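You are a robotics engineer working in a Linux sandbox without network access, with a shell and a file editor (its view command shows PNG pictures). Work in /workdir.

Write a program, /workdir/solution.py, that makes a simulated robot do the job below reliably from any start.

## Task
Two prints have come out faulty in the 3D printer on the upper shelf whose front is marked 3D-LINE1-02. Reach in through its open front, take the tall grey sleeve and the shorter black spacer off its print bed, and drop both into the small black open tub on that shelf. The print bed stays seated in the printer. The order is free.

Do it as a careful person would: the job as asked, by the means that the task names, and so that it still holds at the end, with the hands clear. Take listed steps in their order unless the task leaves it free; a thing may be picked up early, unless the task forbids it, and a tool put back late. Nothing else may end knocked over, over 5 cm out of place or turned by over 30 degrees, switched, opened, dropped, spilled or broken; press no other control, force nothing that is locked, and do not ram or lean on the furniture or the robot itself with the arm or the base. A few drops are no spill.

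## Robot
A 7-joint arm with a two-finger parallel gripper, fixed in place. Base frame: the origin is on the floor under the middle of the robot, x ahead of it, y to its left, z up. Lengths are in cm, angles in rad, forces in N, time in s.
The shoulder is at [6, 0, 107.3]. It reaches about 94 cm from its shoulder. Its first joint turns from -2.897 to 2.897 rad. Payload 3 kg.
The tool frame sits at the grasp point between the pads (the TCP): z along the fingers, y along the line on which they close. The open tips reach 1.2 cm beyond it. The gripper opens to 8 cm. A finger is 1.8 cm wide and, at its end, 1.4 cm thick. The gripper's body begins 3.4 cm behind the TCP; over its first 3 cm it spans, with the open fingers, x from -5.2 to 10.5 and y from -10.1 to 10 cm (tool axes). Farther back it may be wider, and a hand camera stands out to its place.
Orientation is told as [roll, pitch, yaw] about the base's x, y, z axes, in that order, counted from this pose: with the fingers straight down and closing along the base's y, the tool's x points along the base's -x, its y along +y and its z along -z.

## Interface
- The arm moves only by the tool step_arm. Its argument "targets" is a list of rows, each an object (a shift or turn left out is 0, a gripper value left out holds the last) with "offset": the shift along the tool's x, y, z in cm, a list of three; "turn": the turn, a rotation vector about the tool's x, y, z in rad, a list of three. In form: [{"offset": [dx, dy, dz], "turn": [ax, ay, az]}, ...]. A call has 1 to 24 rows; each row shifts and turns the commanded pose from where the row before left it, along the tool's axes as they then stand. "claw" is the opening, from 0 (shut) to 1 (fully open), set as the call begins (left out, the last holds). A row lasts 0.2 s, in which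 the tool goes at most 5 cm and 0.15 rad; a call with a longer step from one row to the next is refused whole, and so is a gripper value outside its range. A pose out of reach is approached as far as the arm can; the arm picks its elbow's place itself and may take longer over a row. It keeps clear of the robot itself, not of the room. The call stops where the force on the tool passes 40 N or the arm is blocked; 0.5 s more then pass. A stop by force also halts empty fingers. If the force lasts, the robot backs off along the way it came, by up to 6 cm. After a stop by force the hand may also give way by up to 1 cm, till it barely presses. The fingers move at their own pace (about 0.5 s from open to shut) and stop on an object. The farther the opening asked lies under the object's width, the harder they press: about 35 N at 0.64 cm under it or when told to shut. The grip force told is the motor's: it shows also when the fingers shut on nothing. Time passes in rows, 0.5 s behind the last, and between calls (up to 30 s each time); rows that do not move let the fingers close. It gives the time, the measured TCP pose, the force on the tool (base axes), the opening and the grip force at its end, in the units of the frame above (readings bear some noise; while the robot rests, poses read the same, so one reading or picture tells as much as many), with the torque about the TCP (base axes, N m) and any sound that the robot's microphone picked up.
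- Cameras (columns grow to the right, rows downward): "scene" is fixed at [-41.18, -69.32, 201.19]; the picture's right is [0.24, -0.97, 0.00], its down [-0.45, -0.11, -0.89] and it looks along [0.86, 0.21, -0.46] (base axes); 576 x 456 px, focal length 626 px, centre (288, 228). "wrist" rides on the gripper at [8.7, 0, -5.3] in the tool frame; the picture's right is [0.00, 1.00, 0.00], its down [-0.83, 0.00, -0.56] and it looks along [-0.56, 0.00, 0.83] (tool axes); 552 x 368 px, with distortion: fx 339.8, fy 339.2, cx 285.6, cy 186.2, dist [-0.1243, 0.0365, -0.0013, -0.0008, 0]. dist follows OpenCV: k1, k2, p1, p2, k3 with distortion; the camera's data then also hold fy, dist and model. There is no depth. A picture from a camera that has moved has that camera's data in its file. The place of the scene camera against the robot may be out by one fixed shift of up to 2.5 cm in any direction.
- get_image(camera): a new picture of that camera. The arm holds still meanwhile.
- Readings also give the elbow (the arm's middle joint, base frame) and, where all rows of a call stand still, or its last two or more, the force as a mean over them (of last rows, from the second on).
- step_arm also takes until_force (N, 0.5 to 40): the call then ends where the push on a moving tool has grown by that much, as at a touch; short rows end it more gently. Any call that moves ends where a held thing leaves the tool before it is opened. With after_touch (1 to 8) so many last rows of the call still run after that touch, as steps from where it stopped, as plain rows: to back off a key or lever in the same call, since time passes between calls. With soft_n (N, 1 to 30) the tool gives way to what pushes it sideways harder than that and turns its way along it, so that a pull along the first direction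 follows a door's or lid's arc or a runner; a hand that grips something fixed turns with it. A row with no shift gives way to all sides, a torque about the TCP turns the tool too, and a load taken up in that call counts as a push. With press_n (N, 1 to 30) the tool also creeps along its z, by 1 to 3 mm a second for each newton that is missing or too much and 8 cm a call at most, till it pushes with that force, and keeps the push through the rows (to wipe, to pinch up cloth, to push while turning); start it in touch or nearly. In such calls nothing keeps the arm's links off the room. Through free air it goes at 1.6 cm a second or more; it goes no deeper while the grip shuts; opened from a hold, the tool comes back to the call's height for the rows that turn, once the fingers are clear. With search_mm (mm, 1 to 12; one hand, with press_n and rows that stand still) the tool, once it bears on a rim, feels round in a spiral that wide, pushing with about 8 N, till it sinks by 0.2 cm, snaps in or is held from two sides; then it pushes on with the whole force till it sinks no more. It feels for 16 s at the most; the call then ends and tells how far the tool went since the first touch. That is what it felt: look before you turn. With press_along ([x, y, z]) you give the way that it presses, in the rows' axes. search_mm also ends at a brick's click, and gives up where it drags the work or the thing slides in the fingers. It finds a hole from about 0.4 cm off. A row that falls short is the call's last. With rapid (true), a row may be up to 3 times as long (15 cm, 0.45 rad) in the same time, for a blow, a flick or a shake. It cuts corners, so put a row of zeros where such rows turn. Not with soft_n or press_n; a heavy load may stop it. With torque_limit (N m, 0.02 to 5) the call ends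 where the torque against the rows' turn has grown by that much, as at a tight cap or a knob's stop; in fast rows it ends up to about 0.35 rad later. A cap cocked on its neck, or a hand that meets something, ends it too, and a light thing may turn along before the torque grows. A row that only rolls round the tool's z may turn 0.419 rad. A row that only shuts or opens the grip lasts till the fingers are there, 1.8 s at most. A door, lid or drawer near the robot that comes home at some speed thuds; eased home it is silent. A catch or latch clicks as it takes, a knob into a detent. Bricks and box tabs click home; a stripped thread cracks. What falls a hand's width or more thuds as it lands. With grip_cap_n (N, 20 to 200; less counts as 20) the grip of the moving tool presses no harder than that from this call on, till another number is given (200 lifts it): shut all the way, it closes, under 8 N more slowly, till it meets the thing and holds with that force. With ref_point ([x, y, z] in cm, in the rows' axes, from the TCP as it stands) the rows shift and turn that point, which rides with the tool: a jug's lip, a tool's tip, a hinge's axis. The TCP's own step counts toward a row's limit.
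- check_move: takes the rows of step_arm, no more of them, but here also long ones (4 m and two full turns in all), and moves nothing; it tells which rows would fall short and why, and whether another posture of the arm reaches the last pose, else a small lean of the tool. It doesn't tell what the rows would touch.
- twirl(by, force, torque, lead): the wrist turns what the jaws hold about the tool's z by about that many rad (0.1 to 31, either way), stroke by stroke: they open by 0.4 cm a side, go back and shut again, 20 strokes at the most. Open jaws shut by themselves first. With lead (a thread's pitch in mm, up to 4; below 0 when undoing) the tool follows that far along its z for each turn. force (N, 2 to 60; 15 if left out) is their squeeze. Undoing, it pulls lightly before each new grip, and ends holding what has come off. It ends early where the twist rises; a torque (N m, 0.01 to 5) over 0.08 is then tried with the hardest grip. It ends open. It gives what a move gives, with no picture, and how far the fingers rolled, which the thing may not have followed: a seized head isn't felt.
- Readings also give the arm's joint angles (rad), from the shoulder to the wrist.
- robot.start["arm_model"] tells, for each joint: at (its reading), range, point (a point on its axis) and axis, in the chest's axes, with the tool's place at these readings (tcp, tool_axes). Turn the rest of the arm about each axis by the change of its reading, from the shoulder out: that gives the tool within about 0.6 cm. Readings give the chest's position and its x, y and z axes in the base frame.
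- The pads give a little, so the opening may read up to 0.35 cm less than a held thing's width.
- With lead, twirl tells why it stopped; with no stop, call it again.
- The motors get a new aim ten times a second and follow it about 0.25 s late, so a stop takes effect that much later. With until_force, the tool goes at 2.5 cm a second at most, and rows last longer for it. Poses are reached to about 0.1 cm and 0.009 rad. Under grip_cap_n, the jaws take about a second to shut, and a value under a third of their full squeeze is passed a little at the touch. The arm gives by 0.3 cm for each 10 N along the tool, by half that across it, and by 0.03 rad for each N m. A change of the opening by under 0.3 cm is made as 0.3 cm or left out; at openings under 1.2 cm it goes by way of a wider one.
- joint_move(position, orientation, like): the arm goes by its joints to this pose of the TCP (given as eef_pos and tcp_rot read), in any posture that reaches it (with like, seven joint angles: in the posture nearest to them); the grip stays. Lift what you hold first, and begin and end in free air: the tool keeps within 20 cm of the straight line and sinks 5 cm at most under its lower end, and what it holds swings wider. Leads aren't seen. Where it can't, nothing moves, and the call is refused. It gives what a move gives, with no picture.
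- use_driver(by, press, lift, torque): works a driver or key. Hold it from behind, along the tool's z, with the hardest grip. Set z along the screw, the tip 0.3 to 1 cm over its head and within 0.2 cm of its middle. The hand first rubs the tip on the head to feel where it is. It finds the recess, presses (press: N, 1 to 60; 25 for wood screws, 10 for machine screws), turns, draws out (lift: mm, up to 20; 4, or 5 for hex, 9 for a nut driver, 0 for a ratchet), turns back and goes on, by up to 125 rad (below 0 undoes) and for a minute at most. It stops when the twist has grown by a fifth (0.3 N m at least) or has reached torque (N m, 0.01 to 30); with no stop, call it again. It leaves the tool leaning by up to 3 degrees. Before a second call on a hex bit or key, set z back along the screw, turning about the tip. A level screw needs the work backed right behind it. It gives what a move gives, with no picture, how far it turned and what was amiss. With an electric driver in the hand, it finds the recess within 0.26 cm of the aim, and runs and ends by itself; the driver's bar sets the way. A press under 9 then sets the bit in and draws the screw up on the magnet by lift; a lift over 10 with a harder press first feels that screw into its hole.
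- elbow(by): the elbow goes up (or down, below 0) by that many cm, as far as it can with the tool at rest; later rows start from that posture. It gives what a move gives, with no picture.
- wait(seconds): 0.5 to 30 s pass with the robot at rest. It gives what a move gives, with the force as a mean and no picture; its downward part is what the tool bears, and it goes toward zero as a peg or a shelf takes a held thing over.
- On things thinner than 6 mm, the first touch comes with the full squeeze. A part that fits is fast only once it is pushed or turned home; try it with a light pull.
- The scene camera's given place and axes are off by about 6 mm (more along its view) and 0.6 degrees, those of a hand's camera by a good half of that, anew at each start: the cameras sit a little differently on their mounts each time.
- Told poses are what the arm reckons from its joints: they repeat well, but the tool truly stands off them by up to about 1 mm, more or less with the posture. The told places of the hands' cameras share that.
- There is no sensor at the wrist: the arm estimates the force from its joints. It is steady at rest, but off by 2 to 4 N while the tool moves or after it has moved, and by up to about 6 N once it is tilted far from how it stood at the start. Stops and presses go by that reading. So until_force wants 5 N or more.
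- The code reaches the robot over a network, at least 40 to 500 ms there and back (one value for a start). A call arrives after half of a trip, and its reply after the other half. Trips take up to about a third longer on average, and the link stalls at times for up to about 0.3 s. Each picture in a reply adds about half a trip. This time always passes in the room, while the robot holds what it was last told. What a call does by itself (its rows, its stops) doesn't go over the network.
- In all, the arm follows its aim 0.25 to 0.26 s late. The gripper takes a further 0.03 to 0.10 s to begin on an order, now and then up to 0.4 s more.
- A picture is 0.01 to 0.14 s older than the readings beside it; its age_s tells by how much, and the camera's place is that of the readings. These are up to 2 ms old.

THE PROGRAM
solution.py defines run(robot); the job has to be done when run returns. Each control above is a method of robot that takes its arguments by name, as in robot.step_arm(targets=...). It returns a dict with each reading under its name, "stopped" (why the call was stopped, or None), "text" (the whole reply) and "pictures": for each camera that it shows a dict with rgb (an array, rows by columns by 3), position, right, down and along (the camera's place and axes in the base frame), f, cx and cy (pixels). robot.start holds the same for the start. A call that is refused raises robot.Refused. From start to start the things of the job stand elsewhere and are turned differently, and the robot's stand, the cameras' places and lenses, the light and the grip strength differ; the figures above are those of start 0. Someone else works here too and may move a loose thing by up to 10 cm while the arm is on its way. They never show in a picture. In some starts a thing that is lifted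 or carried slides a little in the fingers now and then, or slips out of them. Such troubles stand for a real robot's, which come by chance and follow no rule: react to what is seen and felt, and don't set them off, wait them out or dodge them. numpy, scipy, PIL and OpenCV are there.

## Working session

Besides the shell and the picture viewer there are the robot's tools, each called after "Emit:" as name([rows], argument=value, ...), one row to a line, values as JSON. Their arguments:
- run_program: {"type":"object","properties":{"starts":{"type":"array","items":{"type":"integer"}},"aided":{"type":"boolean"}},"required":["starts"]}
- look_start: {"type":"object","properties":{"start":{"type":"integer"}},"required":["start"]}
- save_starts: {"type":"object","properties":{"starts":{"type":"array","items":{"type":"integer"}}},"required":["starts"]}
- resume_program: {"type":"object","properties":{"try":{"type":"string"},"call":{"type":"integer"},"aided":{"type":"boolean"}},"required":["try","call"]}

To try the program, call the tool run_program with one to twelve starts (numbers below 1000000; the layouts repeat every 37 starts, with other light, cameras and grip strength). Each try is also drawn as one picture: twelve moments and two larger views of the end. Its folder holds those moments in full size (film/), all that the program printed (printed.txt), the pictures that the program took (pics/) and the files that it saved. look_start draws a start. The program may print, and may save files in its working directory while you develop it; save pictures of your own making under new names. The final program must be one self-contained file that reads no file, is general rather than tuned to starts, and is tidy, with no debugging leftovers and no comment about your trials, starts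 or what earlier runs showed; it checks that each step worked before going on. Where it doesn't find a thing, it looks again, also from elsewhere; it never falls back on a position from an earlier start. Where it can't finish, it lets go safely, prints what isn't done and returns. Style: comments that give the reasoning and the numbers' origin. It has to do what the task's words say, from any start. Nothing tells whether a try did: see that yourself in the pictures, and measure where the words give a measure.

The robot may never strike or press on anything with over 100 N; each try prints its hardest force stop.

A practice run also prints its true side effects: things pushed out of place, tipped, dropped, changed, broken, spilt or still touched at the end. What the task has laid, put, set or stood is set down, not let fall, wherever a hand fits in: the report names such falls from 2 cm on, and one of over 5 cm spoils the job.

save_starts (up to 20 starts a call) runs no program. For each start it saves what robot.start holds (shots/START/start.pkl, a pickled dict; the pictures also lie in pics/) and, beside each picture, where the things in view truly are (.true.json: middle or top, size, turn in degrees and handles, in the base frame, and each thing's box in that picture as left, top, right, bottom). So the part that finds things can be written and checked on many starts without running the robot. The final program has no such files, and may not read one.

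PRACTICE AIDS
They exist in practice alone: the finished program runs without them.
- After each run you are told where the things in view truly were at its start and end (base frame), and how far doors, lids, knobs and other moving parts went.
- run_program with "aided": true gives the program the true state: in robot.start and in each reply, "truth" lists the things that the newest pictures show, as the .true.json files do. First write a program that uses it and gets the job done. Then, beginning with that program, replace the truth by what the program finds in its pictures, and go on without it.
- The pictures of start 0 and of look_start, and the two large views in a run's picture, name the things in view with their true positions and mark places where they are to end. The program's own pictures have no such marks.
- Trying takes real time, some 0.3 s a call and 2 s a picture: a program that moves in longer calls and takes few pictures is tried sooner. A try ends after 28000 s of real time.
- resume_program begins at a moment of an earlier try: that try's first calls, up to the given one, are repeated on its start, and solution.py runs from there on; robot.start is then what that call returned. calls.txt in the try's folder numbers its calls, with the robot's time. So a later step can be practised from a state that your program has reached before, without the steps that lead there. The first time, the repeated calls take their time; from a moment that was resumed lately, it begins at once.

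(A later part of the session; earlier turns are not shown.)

Emit:
run_program(starts=[64,65,66,67,68,69,70,71,72,73,74,75], aided=true)

```text
start 64: the program ran to its end; ended at 174 s after 62 calls; force stops 0; side effects: none; picture: runs/016_start64/film.png
truly, at the start (base frame, cm): printed sleeve middle [62.0, -5.0, 151.7], turned -90.0 degrees; purge tub middle [53.8, -42.4, 142.8], turned 32.0 degrees; printed spacer middle [61.5, 4.0, 150.5], turned -90.0 degrees; upper right printer start key middle [50.0, -23.4, 141.7], slid to -0.0 (shut 0.0, open 0.2); upper right printer bed-down key middle [50.0, -28.2, 141.7], slid to -0.0 (shut 0.0, open 0.2); print bed middle [66.5, -3.6, 148.1], turned -90.0 degrees; upper right printer bed lift middle [70.1, -3.6, 146.6], slid to -0.0 (shut -0.2, open 16.9); upper right printer middle [66.5, -3.6, 157.2], turned -90.0 degrees
truly, at the end (base frame, cm): printed sleeve middle [54.9, -41.9, 142.5], turned -159.0 degrees; purge tub middle [54.1, -42.0, 142.8], turned 29.0 degrees; printed spacer middle [54.3, -20.1, 145.8], turned 179.0 degrees; upper right printer start key middle [50.0, -23.4, 141.7], slid to -0.0 (shut 0.0, open 0.2); upper right printer bed-down key middle [50.0, -28.2, 141.7], slid to -0.0 (shut 0.0, open 0.2); upper right printer top lid middle [65.3, -3.6, 175.2], turned to -0.0 degrees (shut 0.0, open 100.0); print bed middle [66.5, -3.6, 148.1], turned -90.0 degrees; upper right printer middle [66.5, -3.6, 157.2], turned -90.0 degrees; upper right printer bed lift middle [70.1, -3.6, 146.6], slid to -0.0 (shut -0.2, open 16.9)
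truly, parts that move: upper right printer start key slides from 0 (shut) to 2 (open) mm: -0 at the start, -0 to -0 on the way, -0 at the end; upper right printer bed-down key slides from 0 (shut) to 2 (open) mm: -0 at the start, -0 to -0 on the way, -0 at the end; upper right printer bed lift slides from -2 (shut) to 169 (open) mm: -0 at the start, -0 to -0 on the way, -0 at the end; upper right printer top lid turns from 0 (shut) to 100 (open) degrees: -0 at the start, -0 to -0 on the way, -0 at the end; upper right printer power switch turns from -11 (shut) to 11 (open) degrees: 11 at the start, 11 to 11 on the way, 11 at the end
Trying again: the black spacer is no longer where it was.
  ! stopped in row 15: the held thing left the tool; the commanded pose is now the measured one None t 130.2 [  4.06   6.57 152.71] now [-13.35 -15.42 152.02]
Trying again: the move ended early (stopped in row 15: the held thing left the tool; the commanded pose is now the measured one).
Giving up: no print that is left can be seen and reached.
Not done: the black spacer isn't in the tub.

start 65: the program ran to its end; ended at 158 s after 53 calls; force stops 0; side effects: none; picture: runs/016_start65/film.png
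truly, at the start (base frame, cm): printed sleeve middle [33.2, -54.4, 151.7], turned -135.0 degrees; purge tub middle [-0.1, -75.0, 142.8], turned -119.0 degrees; printed spacer middle [39.2, -47.7, 150.5], turned -135.0 degrees; printed spacer middle [49.5, -17.0, 140.9], turned -135.0 degrees; upper right printer power switch middle [42.3, -27.9, 142.0], turned to 11.0 degrees (shut -11.0, open 11.0)
truly, at the end (base frame, cm): printed sleeve middle [3.2, -76.6, 142.5], turned 169.0 degrees; purge tub middle [1.0, -75.7, 142.8], turned -120.0 degrees; upper right printer start key middle [11.7, -59.0, 141.7], slid to -0.0 (shut 0.0, open 0.2); upper right printer bed-down key middle [8.3, -62.4, 141.7], slid to -0.0 (shut 0.0, open 0.2); upper right printer top lid middle [36.6, -55.8, 175.2], turned to -0.0 degrees (shut 0.0, open 100.0); print bed middle [37.4, -56.6, 148.1], turned -135.0 degrees; upper right printer middle [37.4, -56.6, 157.2], turned -135.0 degrees; upper right printer bed lift middle [40.0, -59.2, 146.6], slid to -0.0 (shut -0.2, open 16.9)
truly, parts that move: upper right printer power switch turns from -11 (shut) to 11 (open) degrees: 11 at the start, 11 to 11 on the way, 11 at the end; upper right printer start key slides from 0 (shut) to 2 (open) mm: -0 at the start, -0 to -0 on the way, -0 at the end; upper right printer top lid turns from 0 (shut) to 100 (open) degrees: -0 at the start, -0 to -0 on the way, -0 at the end; upper right printer bed-down key slides from 0 (shut) to 2 (open) mm: -0 at the start, -0 to -0 on the way, -0 at the end; upper right printer bed lift slides from -2 (shut) to 169 (open) mm: -0 at the start, -0 to -0 on the way, -0 at the end
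Trying again: the black spacer is no longer where it was.

start 66: the program ran to its end; ended at 128 s after 45 calls; force stops 0; side effects: none; picture: runs/016_start66/film.png
truly, at the start (base frame, cm): printed sleeve middle [54.4, 47.4, 151.7], turned -45.0 degrees; purge tub middle [71.7, 15.0, 142.8], turned 177.0 degrees; printed spacer middle [47.7, 53.4, 150.5], turned -45.0 degrees; snap hook middle [71.1, -2.4, 130.9], turned -45.0 degrees; upper right printer bed-down key middle [62.4, 22.5, 141.7], slid to -0.0 (shut 0.0, open 0.2); upper right printer start key middle [59.0, 25.9, 141.7], slid to -0.0 (shut 0.0, open 0.2)
truly, at the end (base frame, cm): purge tub middle [71.7, 14.4, 142.8], turned 176.0 degrees; upper right printer start key middle [59.0, 25.9, 141.7], slid to -0.0 (shut 0.0, open 0.2); upper right printer bed-down key middle [62.4, 22.5, 141.7], slid to -0.0 (shut 0.0, open 0.2); upper right printer top lid middle [55.8, 50.7, 175.2], turned to -0.0 degrees (shut 0.0, open 100.0); print bed middle [56.6, 51.5, 148.1], turned -45.0 degrees; upper right printer middle [56.6, 51.5, 157.2], turned -45.0 degrees; upper right printer bed lift middle [59.2, 54.1, 146.6], slid to -0.0 (shut -0.2, open 16.9)
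truly, parts that move: upper right printer bed-down key slides from 0 (shut) to 2 (open) mm: -0 at the start, -0 to -0 on the way, -0 at the end; upper right printer start key slides from 0 (shut) to 2 (open) mm: -0 at the start, -0 to -0 on the way, -0 at the end; upper right printer bed lift slides from -2 (shut) to 169 (open) mm: -0 at the start, -0 to -0 on the way, -0 at the end; upper right printer top lid turns from 0 (shut) to 100 (open) degrees: -0 at the start, -0 to -0 on the way, -0 at the end; upper right printer power switch turns from -11 (shut) to 11 (open) degrees: 11 at the start, 11 to 11 on the way, 11 at the end

start 67: the program ran to its end; ended at 149 s after 54 calls; force stops 0; side effects: none; picture: runs/016_start67/film.png
truly, at the start (base frame, cm): printed sleeve middle [57.0, -10.0, 151.7], turned -90.0 degrees; purge tub middle [49.0, -46.7, 142.8], turned 3.0 degrees; printed spacer middle [56.5, -1.0, 150.5], turned -90.0 degrees; upper right printer power switch middle [44.7, 15.2, 142.0], turned to 11.0 degrees (shut -11.0, open 11.0); printed spacer middle [42.0, 28.0, 140.9], turned -90.0 degrees
truly, at the end (base frame, cm): printed sleeve middle [38.4, -23.3, 140.3], turned -137.0 degrees; purge tub middle [49.0, -46.7, 142.8], turned 3.0 degrees; upper right printer start key middle [45.0, -28.4, 141.7], slid to -0.0 (shut 0.0, open 0.2); upper right printer bed-down key middle [45.0, -33.2, 141.7], slid to -0.0 (shut 0.0, open 0.2); upper right printer top lid middle [60.3, -8.6, 175.2], turned to -0.0 degrees (shut 0.0, open 100.0); print bed middle [61.5, -8.6, 148.1], turned -90.0 degrees; upper right printer middle [61.5, -8.6, 157.2], turned -90.0 degrees; upper right printer bed lift middle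 [65.1, -8.6, 146.6], slid to -0.0 (shut -0.2, open 16.9)
truly, parts that move: upper right printer power switch turns from -11 (shut) to 11 (open) degrees: 11 at the start, 11 to 11 on the way, 11 at the end; upper right printer start key slides from 0 (shut) to 2 (open) mm: -0 at the start, -0 to -0 on the way, -0 at the end; upper right printer bed-down key slides from 0 (shut) to 2 (open) mm: -0 at the start, -0 to -0 on the way, -0 at the end; upper right printer bed lift slides from -2 (shut) to 169 (open) mm: -0 at the start, -0 to -0 on the way, -0 at the end; upper right printer top lid turns from 0 (shut) to 100 (open) degrees: -0 at the start, -0 to -0 on the way, -0 at the end
  ! stopped in row 18: the held thing left the tool; the commanded pose is now the measured one None t 63.7 [ -4.54  -1.44 153.3 ] now [-17.89 -20.43 151.42]
Trying again: the move ended early (stopped in row 18: the held thing left the tool; the commanded pose is now the measured one).
Giving up: no print that is left can be seen and reached.
Not done: the grey sleeve isn't in the tub.

start 68: the program ran to its end; ended at 256 s after 114 calls; force stops 0; side effects: none; picture: runs/016_start68/film.png
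truly, at the start (base frame, cm): printed sleeve middle [47.0, -20.0, 151.7], turned -90.0 degrees; purge tub middle [35.1, -57.4, 142.8], turned 130.0 degrees; printed spacer middle [46.5, -11.0, 150.5], turned -90.0 degrees; upper right printer start key middle [35.0, -38.4, 141.7], slid to -0.0 (shut 0.0, open 0.2); upper right printer bed-down key middle [35.0, -43.2, 141.7], slid to -0.0 (shut 0.0, open 0.2); upper right printer power switch middle [34.7, 5.2, 142.0], turned to 11.0 degrees (shut -11.0, open 11.0); print bed middle [51.5, -18.6, 148.1], turned -90.0 degrees; upper right printer bed lift middle [55.1, -18.6, 146.6], slid to -0.0 (shut -0.2, open 16.9); upper right printer middle [51.5, -18.6, 157.2], turned -90.0 degrees
truly, at the end (base frame, cm): printed sleeve middle [47.0, -20.0, 151.7], turned -90.0 degrees; purge tub middle [35.1, -57.4, 142.8], turned 130.0 degrees; printed spacer middle [46.5, -11.0, 150.5], turned -90.0 degrees; upper right printer start key middle [35.0, -38.4, 141.7], slid to -0.0 (shut 0.0, open 0.2); upper right printer bed-down key middle [35.0, -43.2, 141.7], slid to -0.0 (shut 0.0, open 0.2); upper right printer top lid middle [50.3, -18.6, 175.2], turned to -0.0 degrees (shut 0.0, open 100.0); print bed middle [51.5, -18.6, 148.1], turned -90.0 degrees; upper right printer middle [51.5, -18.6, 157.2], turned -90.0 degrees; upper right printer bed lift middle [55.1, -18.6, 146.6], slid to -0.0 (shut -0.2, open 16.9); upper right printer power switch middle [34.7, 5.2, 142.0], turned to 11.0 degrees (shut -11.0, open 11.0)
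truly, parts that move: upper right printer start key slides from 0 (shut) to 2 (open) mm: -0 at the start, -0 to -0 on the way, -0 at the end; upper right printer bed-down key slides from 0 (shut) to 2 (open) mm: -0 at the start, -0 to -0 on the way, -0 at the end; upper right printer power switch turns from -11 (shut) to 11 (open) degrees: 11 at the start, 11 to 11 on the way, 11 at the end; upper right printer bed lift slides from -2 (shut) to 169 (open) mm: -0 at the start, -0 to -0 on the way, -0 at the end; upper right printer top lid turns from 0 (shut) to 100 (open) degrees: -0 at the start, -0 to -0 on the way, -0 at the end
Trying again: the grey sleeve is no longer where it was.
Trying again: the grey sleeve is no longer where it was.
Trying again: the grey sleeve is no longer where it was.
Trying again: the grey sleeve is no longer where it was.
Trying again: the grey sleeve is no longer where it was.
Trying again: the grey sleeve is no longer where it was.
Trying again: the grey sleeve is no longer where it was.
Trying again: the grey sleeve is no longer where it was.
Giving up: the grey sleeve is no longer where it was.
Not done: the grey sleeve isn't in the tub.
Not done: the black spacer isn't in the tub.

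start 69: the program ran to its end; ended at 117 s after 46 calls; force stops 0; side effects: none; picture: runs/016_start69/film.png
truly, at the start (base frame, cm): printed sleeve middle [61.5, -33.2, 151.7], turned -135.0 degrees; purge tub middle [31.2, -56.2, 142.8], turned -29.0 degrees; printed spacer middle [67.5, -26.5, 150.5], turned -135.0 degrees; upper right printer power switch middle [70.6, -6.7, 142.0], turned to 11.0 degrees (shut -11.0, open 11.0); upper right printer start key middle [40.0, -37.8, 141.7], slid to -0.0 (shut 0.0, open 0.2); upper right printer bed-down key middle [36.6, -41.1, 141.7], slid to -0.0 (shut 0.0, open 0.2); print bed middle [65.7, -35.4, 148.1], turned -135.0 degrees; upper right printer bed lift middle [68.3, -38.0, 146.6], slid to -0.0 (shut -0.2, open 16.9)
truly, at the end (base frame, cm): printed sleeve middle [30.5, -57.9, 142.5], turned 158.0 degrees; purge tub middle [31.4, -56.2, 142.8], turned -31.0 degrees; upper right printer start key middle [40.0, -37.8, 141.7], slid to -0.0 (shut 0.0, open 0.2); upper right printer bed-down key middle [36.6, -41.1, 141.7], slid to -0.0 (shut 0.0, open 0.2); upper right printer top lid middle [64.8, -34.6, 175.2], turned to -0.0 degrees (shut 0.0, open 100.0); print bed middle [65.7, -35.4, 148.1], turned -135.0 degrees; upper right printer middle [65.7, -35.4, 157.2], turned -135.0 degrees; upper right printer bed lift middle [68.3, -38.0, 146.6], slid to -0.0 (shut -0.2, open 16.9); upper right printer power switch middle [70.6, -6.7, 142.0], turned to 11.0 degrees (shut -11.0, open 11.0)
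truly, parts that move: upper right printer power switch turns from -11 (shut) to 11 (open) degrees: 11 at the start, 11 to 11 on the way, 11 at the end; upper right printer start key slides from 0 (shut) to 2 (open) mm: -0 at the start, -0 to -0 on the way, -0 at the end; upper right printer bed-down key slides from 0 (shut) to 2 (open) mm: -0 at the start, -0 to -0 on the way, -0 at the end; upper right printer bed lift slides from -2 (shut) to 169 (open) mm: -0 at the start, -0 to -0 on the way, -0 at the end; upper right printer top lid turns from 0 (shut) to 100 (open) degrees: -0 at the start, -0 to -0 on the way, -0 at the end

start 70: the program ran to its end; ended at 151 s after 53 calls; force stops 0; side effects: none; picture: runs/016_start70/film.png
truly, at the start (base frame, cm): printed sleeve middle [52.0, -15.0, 151.7], turned -90.0 degrees; purge tub middle [44.0, -50.2, 142.8], turned 25.0 degrees; printed spacer middle [51.5, -6.0, 150.5], turned -90.0 degrees; upper right printer start key middle [40.0, -33.4, 141.7], slid to -0.0 (shut 0.0, open 0.2); upper right printer bed-down key middle [40.0, -38.2, 141.7], slid to -0.0 (shut 0.0, open 0.2); upper right printer power switch middle [39.7, 10.2, 142.0], turned to 11.0 degrees (shut -11.0, open 11.0); print bed middle [56.5, -13.6, 148.1], turned -90.0 degrees; snap hook middle [28.6, -62.0, 130.9], turned -90.0 degrees; upper right printer bed lift middle [60.1, -13.6, 146.6], slid to -0.0 (shut -0.2, open 16.9); upper right printer middle [56.5, -13.6, 157.2], turned -90.0 degrees
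truly, at the end (base frame, cm): printed sleeve middle [45.4, -50.6, 142.5], turned 166.0 degrees; purge tub middle [44.6, -49.7, 142.8], turned 27.0 degrees; upper right printer start key middle [40.0, -33.4, 141.7], slid to -0.0 (shut 0.0, open 0.2); upper right printer bed-down key middle [40.0, -38.2, 141.7], slid to -0.0 (shut 0.0, open 0.2); upper right printer top lid middle [55.3, -13.6, 175.2], turned to -0.0 degrees (shut 0.0, open 100.0); print bed middle [56.5, -13.6, 148.1], turned -90.0 degrees; upper right printer middle [56.5, -13.6, 157.2], turned -90.0 degrees; upper right printer bed lift middle [60.1, -13.6, 146.6], slid to -0.0 (shut -0.2, open 16.9); upper right printer power switch middle [39.7, 10.2, 142.0], turned to 11.0 degrees (shut -11.0, open 11.0)
truly, parts that move: upper right printer start key slides from 0 (shut) to 2 (open) mm: -0 at the start, -0 to -0 on the way, -0 at the end; upper right printer bed-down key slides from 0 (shut) to 2 (open) mm: -0 at the start, -0 to -0 on the way, -0 at the end; upper right printer power switch turns from -11 (shut) to 11 (open) degrees: 11 at the start, 11 to 11 on the way, 11 at the end; upper right printer bed lift slides from -2 (shut) to 169 (open) mm: -0 at the start, -0 to -0 on the way, -0 at the end; upper right printer top lid turns from 0 (shut) to 100 (open) degrees: -0 at the start, -0 to -0 on the way, -0 at the end; upper right dry box latch turns from 0 (shut) to 80 (open) degrees: 0 at the start, 0 to 0 on the way, 0 at the end; upper right dry box lid turns from 0 (shut) to 97 (open) degrees: -0 at the start, -0 to -0 on the way, -0 at the end
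Trying again: the black spacer is no longer where it was.

start 71: the program ran to its end; ended at 123 s after 45 calls; force stops 0; side effects: none; picture: runs/016_start71/film.png
truly, at the start (base frame, cm): printed sleeve middle [72.0, -5.0, 151.7], turned -90.0 degrees; purge tub middle [65.8, -42.2, 142.8], turned 37.0 degrees; printed spacer middle [71.5, 4.0, 150.5], turned -90.0 degrees; upper right printer start key middle [60.0, -23.4, 141.7], slid to -0.0 (shut 0.0, open 0.2); upper right printer bed-down key middle [60.0, -28.2, 141.7], slid to -0.0 (shut 0.0, open 0.2); print bed middle [76.5, -3.6, 148.1], turned -90.0 degrees; upper right printer bed lift middle [80.1, -3.6, 146.6], slid to -0.0 (shut -0.2, open 16.9); upper right printer middle [76.5, -3.6, 157.2], turned -90.0 degrees; snap hook middle [48.6, -52.0, 130.9], turned -90.0 degrees
truly, at the end (base frame, cm): printed sleeve middle [63.7, -43.0, 140.6], turned -146.0 degrees; purge tub middle [64.9, -42.8, 142.8], turned 32.0 degrees; upper right printer start key middle [60.0, -23.4, 141.7], slid to -0.0 (shut 0.0, open 0.2); upper right printer bed-down key middle [60.0, -28.2, 141.7], slid to -0.0 (shut 0.0, open 0.2); upper right printer top lid middle [75.3, -3.6, 175.2], turned to -0.0 degrees (shut 0.0, open 100.0); print bed middle [76.5, -3.6, 148.1], turned -90.0 degrees; upper right printer middle [76.5, -3.6, 157.2], turned -90.0 degrees; upper right printer bed lift middle [80.1, -3.6, 146.6], slid to -0.0 (shut -0.2, open 16.9)
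truly, parts that move: upper right printer start key slides from 0 (shut) to 2 (open) mm: -0 at the start, -0 to -0 on the way, -0 at the end; upper right printer bed-down key slides from 0 (shut) to 2 (open) mm: -0 at the start, -0 to -0 on the way, -0 at the end; upper right printer bed lift slides from -2 (shut) to 169 (open) mm: -0 at the start, -0 to -0 on the way, -0 at the end; upper right printer top lid turns from 0 (shut) to 100 (open) degrees: -0 at the start, -0 to -0 on the way, -0 at the end; upper right printer power switch turns from -11 (shut) to 11 (open) degrees: 11 at the start, 11 to 11 on the way, 11 at the end

start 72: the program ran to its end; ended at 140 s after 57 calls; force stops 0; side effects: none; picture: runs/016_start72/film.png
truly, at the start (base frame, cm): printed sleeve middle [33.2, -54.4, 151.7], turned -135.0 degrees; purge tub middle [-0.2, -74.0, 142.8], turned -137.0 degrees; printed spacer middle [39.2, -47.7, 150.5], turned -135.0 degrees; printed spacer middle [49.5, -17.0, 140.9], turned -135.0 degrees; upper right printer power switch middle [42.3, -27.9, 142.0], turned to 11.0 degrees (shut -11.0, open 11.0)
truly, at the end (base frame, cm): printed sleeve middle [1.0, -74.9, 142.5], turned 165.0 degrees; purge tub middle [-0.2, -74.0, 142.8], turned -137.0 degrees; upper right printer start key middle [11.7, -59.0, 141.7], slid to -0.0 (shut 0.0, open 0.2); upper right printer bed-down key middle [8.3, -62.4, 141.7], slid to -0.0 (shut 0.0, open 0.2); upper right printer top lid middle [36.6, -55.8, 175.2], turned to -0.0 degrees (shut 0.0, open 100.0); print bed middle [37.4, -56.6, 148.1], turned -135.0 degrees; upper right printer middle [37.4, -56.6, 157.2], turned -135.0 degrees; upper right printer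 bed lift middle [40.0, -59.2, 146.6], slid to -0.0 (shut -0.2, open 16.9)
truly, parts that move: upper right printer power switch turns from -11 (shut) to 11 (open) degrees: 11 at the start, 11 to 11 on the way, 11 at the end; upper right dry box latch turns from 0 (shut) to 80 (open) degrees: 0 at the start, 0 to 0 on the way, 0 at the end; upper right printer top lid turns from 0 (shut) to 100 (open) degrees: -0 at the start, -0 to -0 on the way, -0 at the end; upper right printer bed lift slides from -2 (shut) to 169 (open) mm: -0 at the start, -0 to -0 on the way, -0 at the end; upper right printer start key slides from 0 (shut) to 2 (open) mm: -0 at the start, -0 to -0 on the way, -0 at the end; upper right printer bed-down key slides from 0 (shut) to 2 (open) mm: -0 at the start, -0 to -0 on the way, -0 at the end
Trying again: the grey sleeve is no longer where it was.

start 73: the program ran to its end; ended at 138 s after 49 calls; force stops 0; side effects: none; picture: runs/016_start73/film.png
truly, at the start (base frame, cm): printed sleeve middle [57.0, 0.0, 151.7], turned -90.0 degrees; purge tub middle [52.6, -36.7, 142.8], turned -72.0 degrees; printed spacer middle [56.5, 9.0, 150.5], turned -90.0 degrees; upper right printer start key middle [45.0, -18.4, 141.7], slid to -0.0 (shut 0.0, open 0.2); upper right printer bed-down key middle [45.0, -23.2, 141.7], slid to -0.0 (shut 0.0, open 0.2); print bed middle [61.5, 1.4, 148.1], turned -90.0 degrees; upper right printer bed lift middle [65.1, 1.4, 146.6], slid to -0.0 (shut -0.2, open 16.9)
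truly, at the end (base frame, cm): purge tub middle [51.5, -37.3, 142.8], turned -72.0 degrees; printed spacer middle [59.2, 16.2, 150.5], turned -92.0 degrees; upper right printer start key middle [45.0, -18.4, 141.7], slid to -0.0 (shut 0.0, open 0.2); upper right printer bed-down key middle [45.0, -23.2, 141.7], slid to -0.0 (shut 0.0, open 0.2); upper right printer top lid middle [60.3, 1.4, 175.2], turned to -0.0 degrees (shut 0.0, open 100.0); print bed middle [61.5, 1.4, 148.1], turned -90.0 degrees; upper right printer middle [61.5, 1.4, 157.2], turned -90.0 degrees; upper right printer bed lift middle [65.1, 1.4, 146.6], slid to -0.0 (shut -0.2, open 16.9)
truly, parts that move: upper right printer start key slides from 0 (shut) to 2 (open) mm: -0 at the start, -0 to -0 on the way, -0 at the end; upper right printer bed-down key slides from 0 (shut) to 2 (open) mm: -0 at the start, -0 to -0 on the way, -0 at the end; upper right printer bed lift slides from -2 (shut) to 169 (open) mm: -0 at the start, -0 to -0 on the way, -0 at the end; upper right printer top lid turns from 0 (shut) to 100 (open) degrees: -0 at the start, -0 to -0 on the way, -0 at the end; upper right printer power switch turns from -11 (shut) to 11 (open) degrees: 11 at the start, 11 to 11 on the way, 11 at the end
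Trying again: the black spacer is no longer where it was.
Giving up: no print that is left can be seen and reached.
Not done: the black spacer isn't in the tub.

start 74: the program ran to its end; ended at 155 s after 49 calls; force stops 0; side effects: none; picture: runs/016_start74/film.png
truly, at the start (base frame, cm): printed sleeve middle [47.4, -54.4, 151.7], turned -135.0 degrees; purge tub middle [18.2, -79.1, 142.8], turned 44.0 degrees; printed spacer middle [53.4, -47.7, 150.5], turned -135.0 degrees; printed spacer middle [63.6, -17.0, 140.9], turned -135.0 degrees; upper right printer power switch middle [56.5, -27.9, 142.0], turned to 11.0 degrees (shut -11.0, open 11.0); upper right dry box latch middle [80.2, -6.5, 165.0], turned to 0.0 degrees (shut 0.0, open 80.0)
truly, at the end (base frame, cm): printed sleeve middle [16.0, -79.5, 142.5], turned -177.0 degrees; purge tub middle [17.6, -79.6, 142.8], turned 47.0 degrees; printed spacer middle [53.4, -47.8, 150.5], turned -135.0 degrees; upper right printer start key middle [25.9, -59.0, 141.7], slid to -0.0 (shut 0.0, open 0.2); upper right printer bed-down key middle [22.5, -62.4, 141.7], slid to -0.0 (shut 0.0, open 0.2); upper right printer top lid middle [50.7, -55.8, 175.2], turned to -0.0 degrees (shut 0.0, open 100.0); print bed middle [51.5, -56.6, 148.1], turned -135.0 degrees; upper right printer middle [51.5, -56.6, 157.2], turned -135.0 degrees; upper right printer bed lift middle [54.1, -59.2, 146.6], slid to -0.0 (shut -0.2, open 16.9)
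truly, parts that move: upper right printer power switch turns from -11 (shut) to 11 (open) degrees: 11 at the start, 11 to 11 on the way, 11 at the end; upper right dry box latch turns from 0 (shut) to 80 (open) degrees: 0 at the start, 0 to 0 on the way, 0 at the end; upper right printer top lid turns from 0 (shut) to 100 (open) degrees: -0 at the start, -0 to -0 on the way, -0 at the end; upper right printer bed lift slides from -2 (shut) to 169 (open) mm: -0 at the start, -0 to -0 on the way, -0 at the end; upper right printer start key slides from 0 (shut) to 2 (open) mm: -0 at the start, -0 to -0 on the way, -0 at the end; upper right printer bed-down key slides from 0 (shut) to 2 (open) mm: -0 at the start, -0 to -0 on the way, -0 at the end
Trying again: the hand can't get over the tub.
Trying again: the hand can't get over the tub.
Trying again: the hand can't get over the tub.
Trying again: the hand can't get over the tub.
Trying again: the hand can't get over the tub.
Trying again: the hand can't get over the tub.
Trying again: the hand can't get over the tub.
Trying again: the hand can't get over the tub.
Giving up: the hand can't get over the tub.
Not done: the black spacer isn't in the tub.

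start 75: the program ran to its end; ended at 138 s after 52 calls; force stops 0; side effects: none; picture: runs/016_start75/film.png
truly, at the start (base frame, cm): printed sleeve middle [47.4, -40.3, 151.7], turned -135.0 degrees; purge tub middle [19.7, -63.3, 142.8], turned -72.0 degrees; printed spacer middle [53.4, -33.6, 150.5], turned -135.0 degrees
truly, at the end (base frame, cm): purge tub middle [20.0, -63.3, 142.8], turned -71.0 degrees; upper right printer start key middle [25.9, -44.8, 141.7], slid to -0.0 (shut 0.0, open 0.2); upper right printer bed-down key middle [22.5, -48.2, 141.7], slid to -0.0 (shut 0.0, open 0.2); upper right printer top lid middle [50.7, -41.6, 175.2], turned to -0.0 degrees (shut 0.0, open 100.0); print bed middle [51.5, -42.5, 148.1], turned -135.0 degrees; upper right printer middle [51.5, -42.5, 157.2], turned -135.0 degrees; upper right printer bed lift middle [54.1, -45.1, 146.6], slid to -0.0 (shut -0.2, open 16.9)
truly, parts that move: upper right printer top lid turns from 0 (shut) to 100 (open) degrees: -0 at the start, -0 to -0 on the way, -0 at the end; upper right printer start key slides from 0 (shut) to 2 (open) mm: -0 at the start, -0 to -0 on the way, -0 at the end; upper right printer bed lift slides from -2 (shut) to 169 (open) mm: -0 at the start, -0 to -0 on the way, -0 at the end; upper right printer bed-down key slides from 0 (shut) to 2 (open) mm: -0 at the start, -0 to -0 on the way, -0 at the end; upper right printer power switch turns from -11 (shut) to 11 (open) degrees: 11 at the start, 11 to 11 on the way, 11 at the end
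Trying again: the black spacer is no longer where it was.
```

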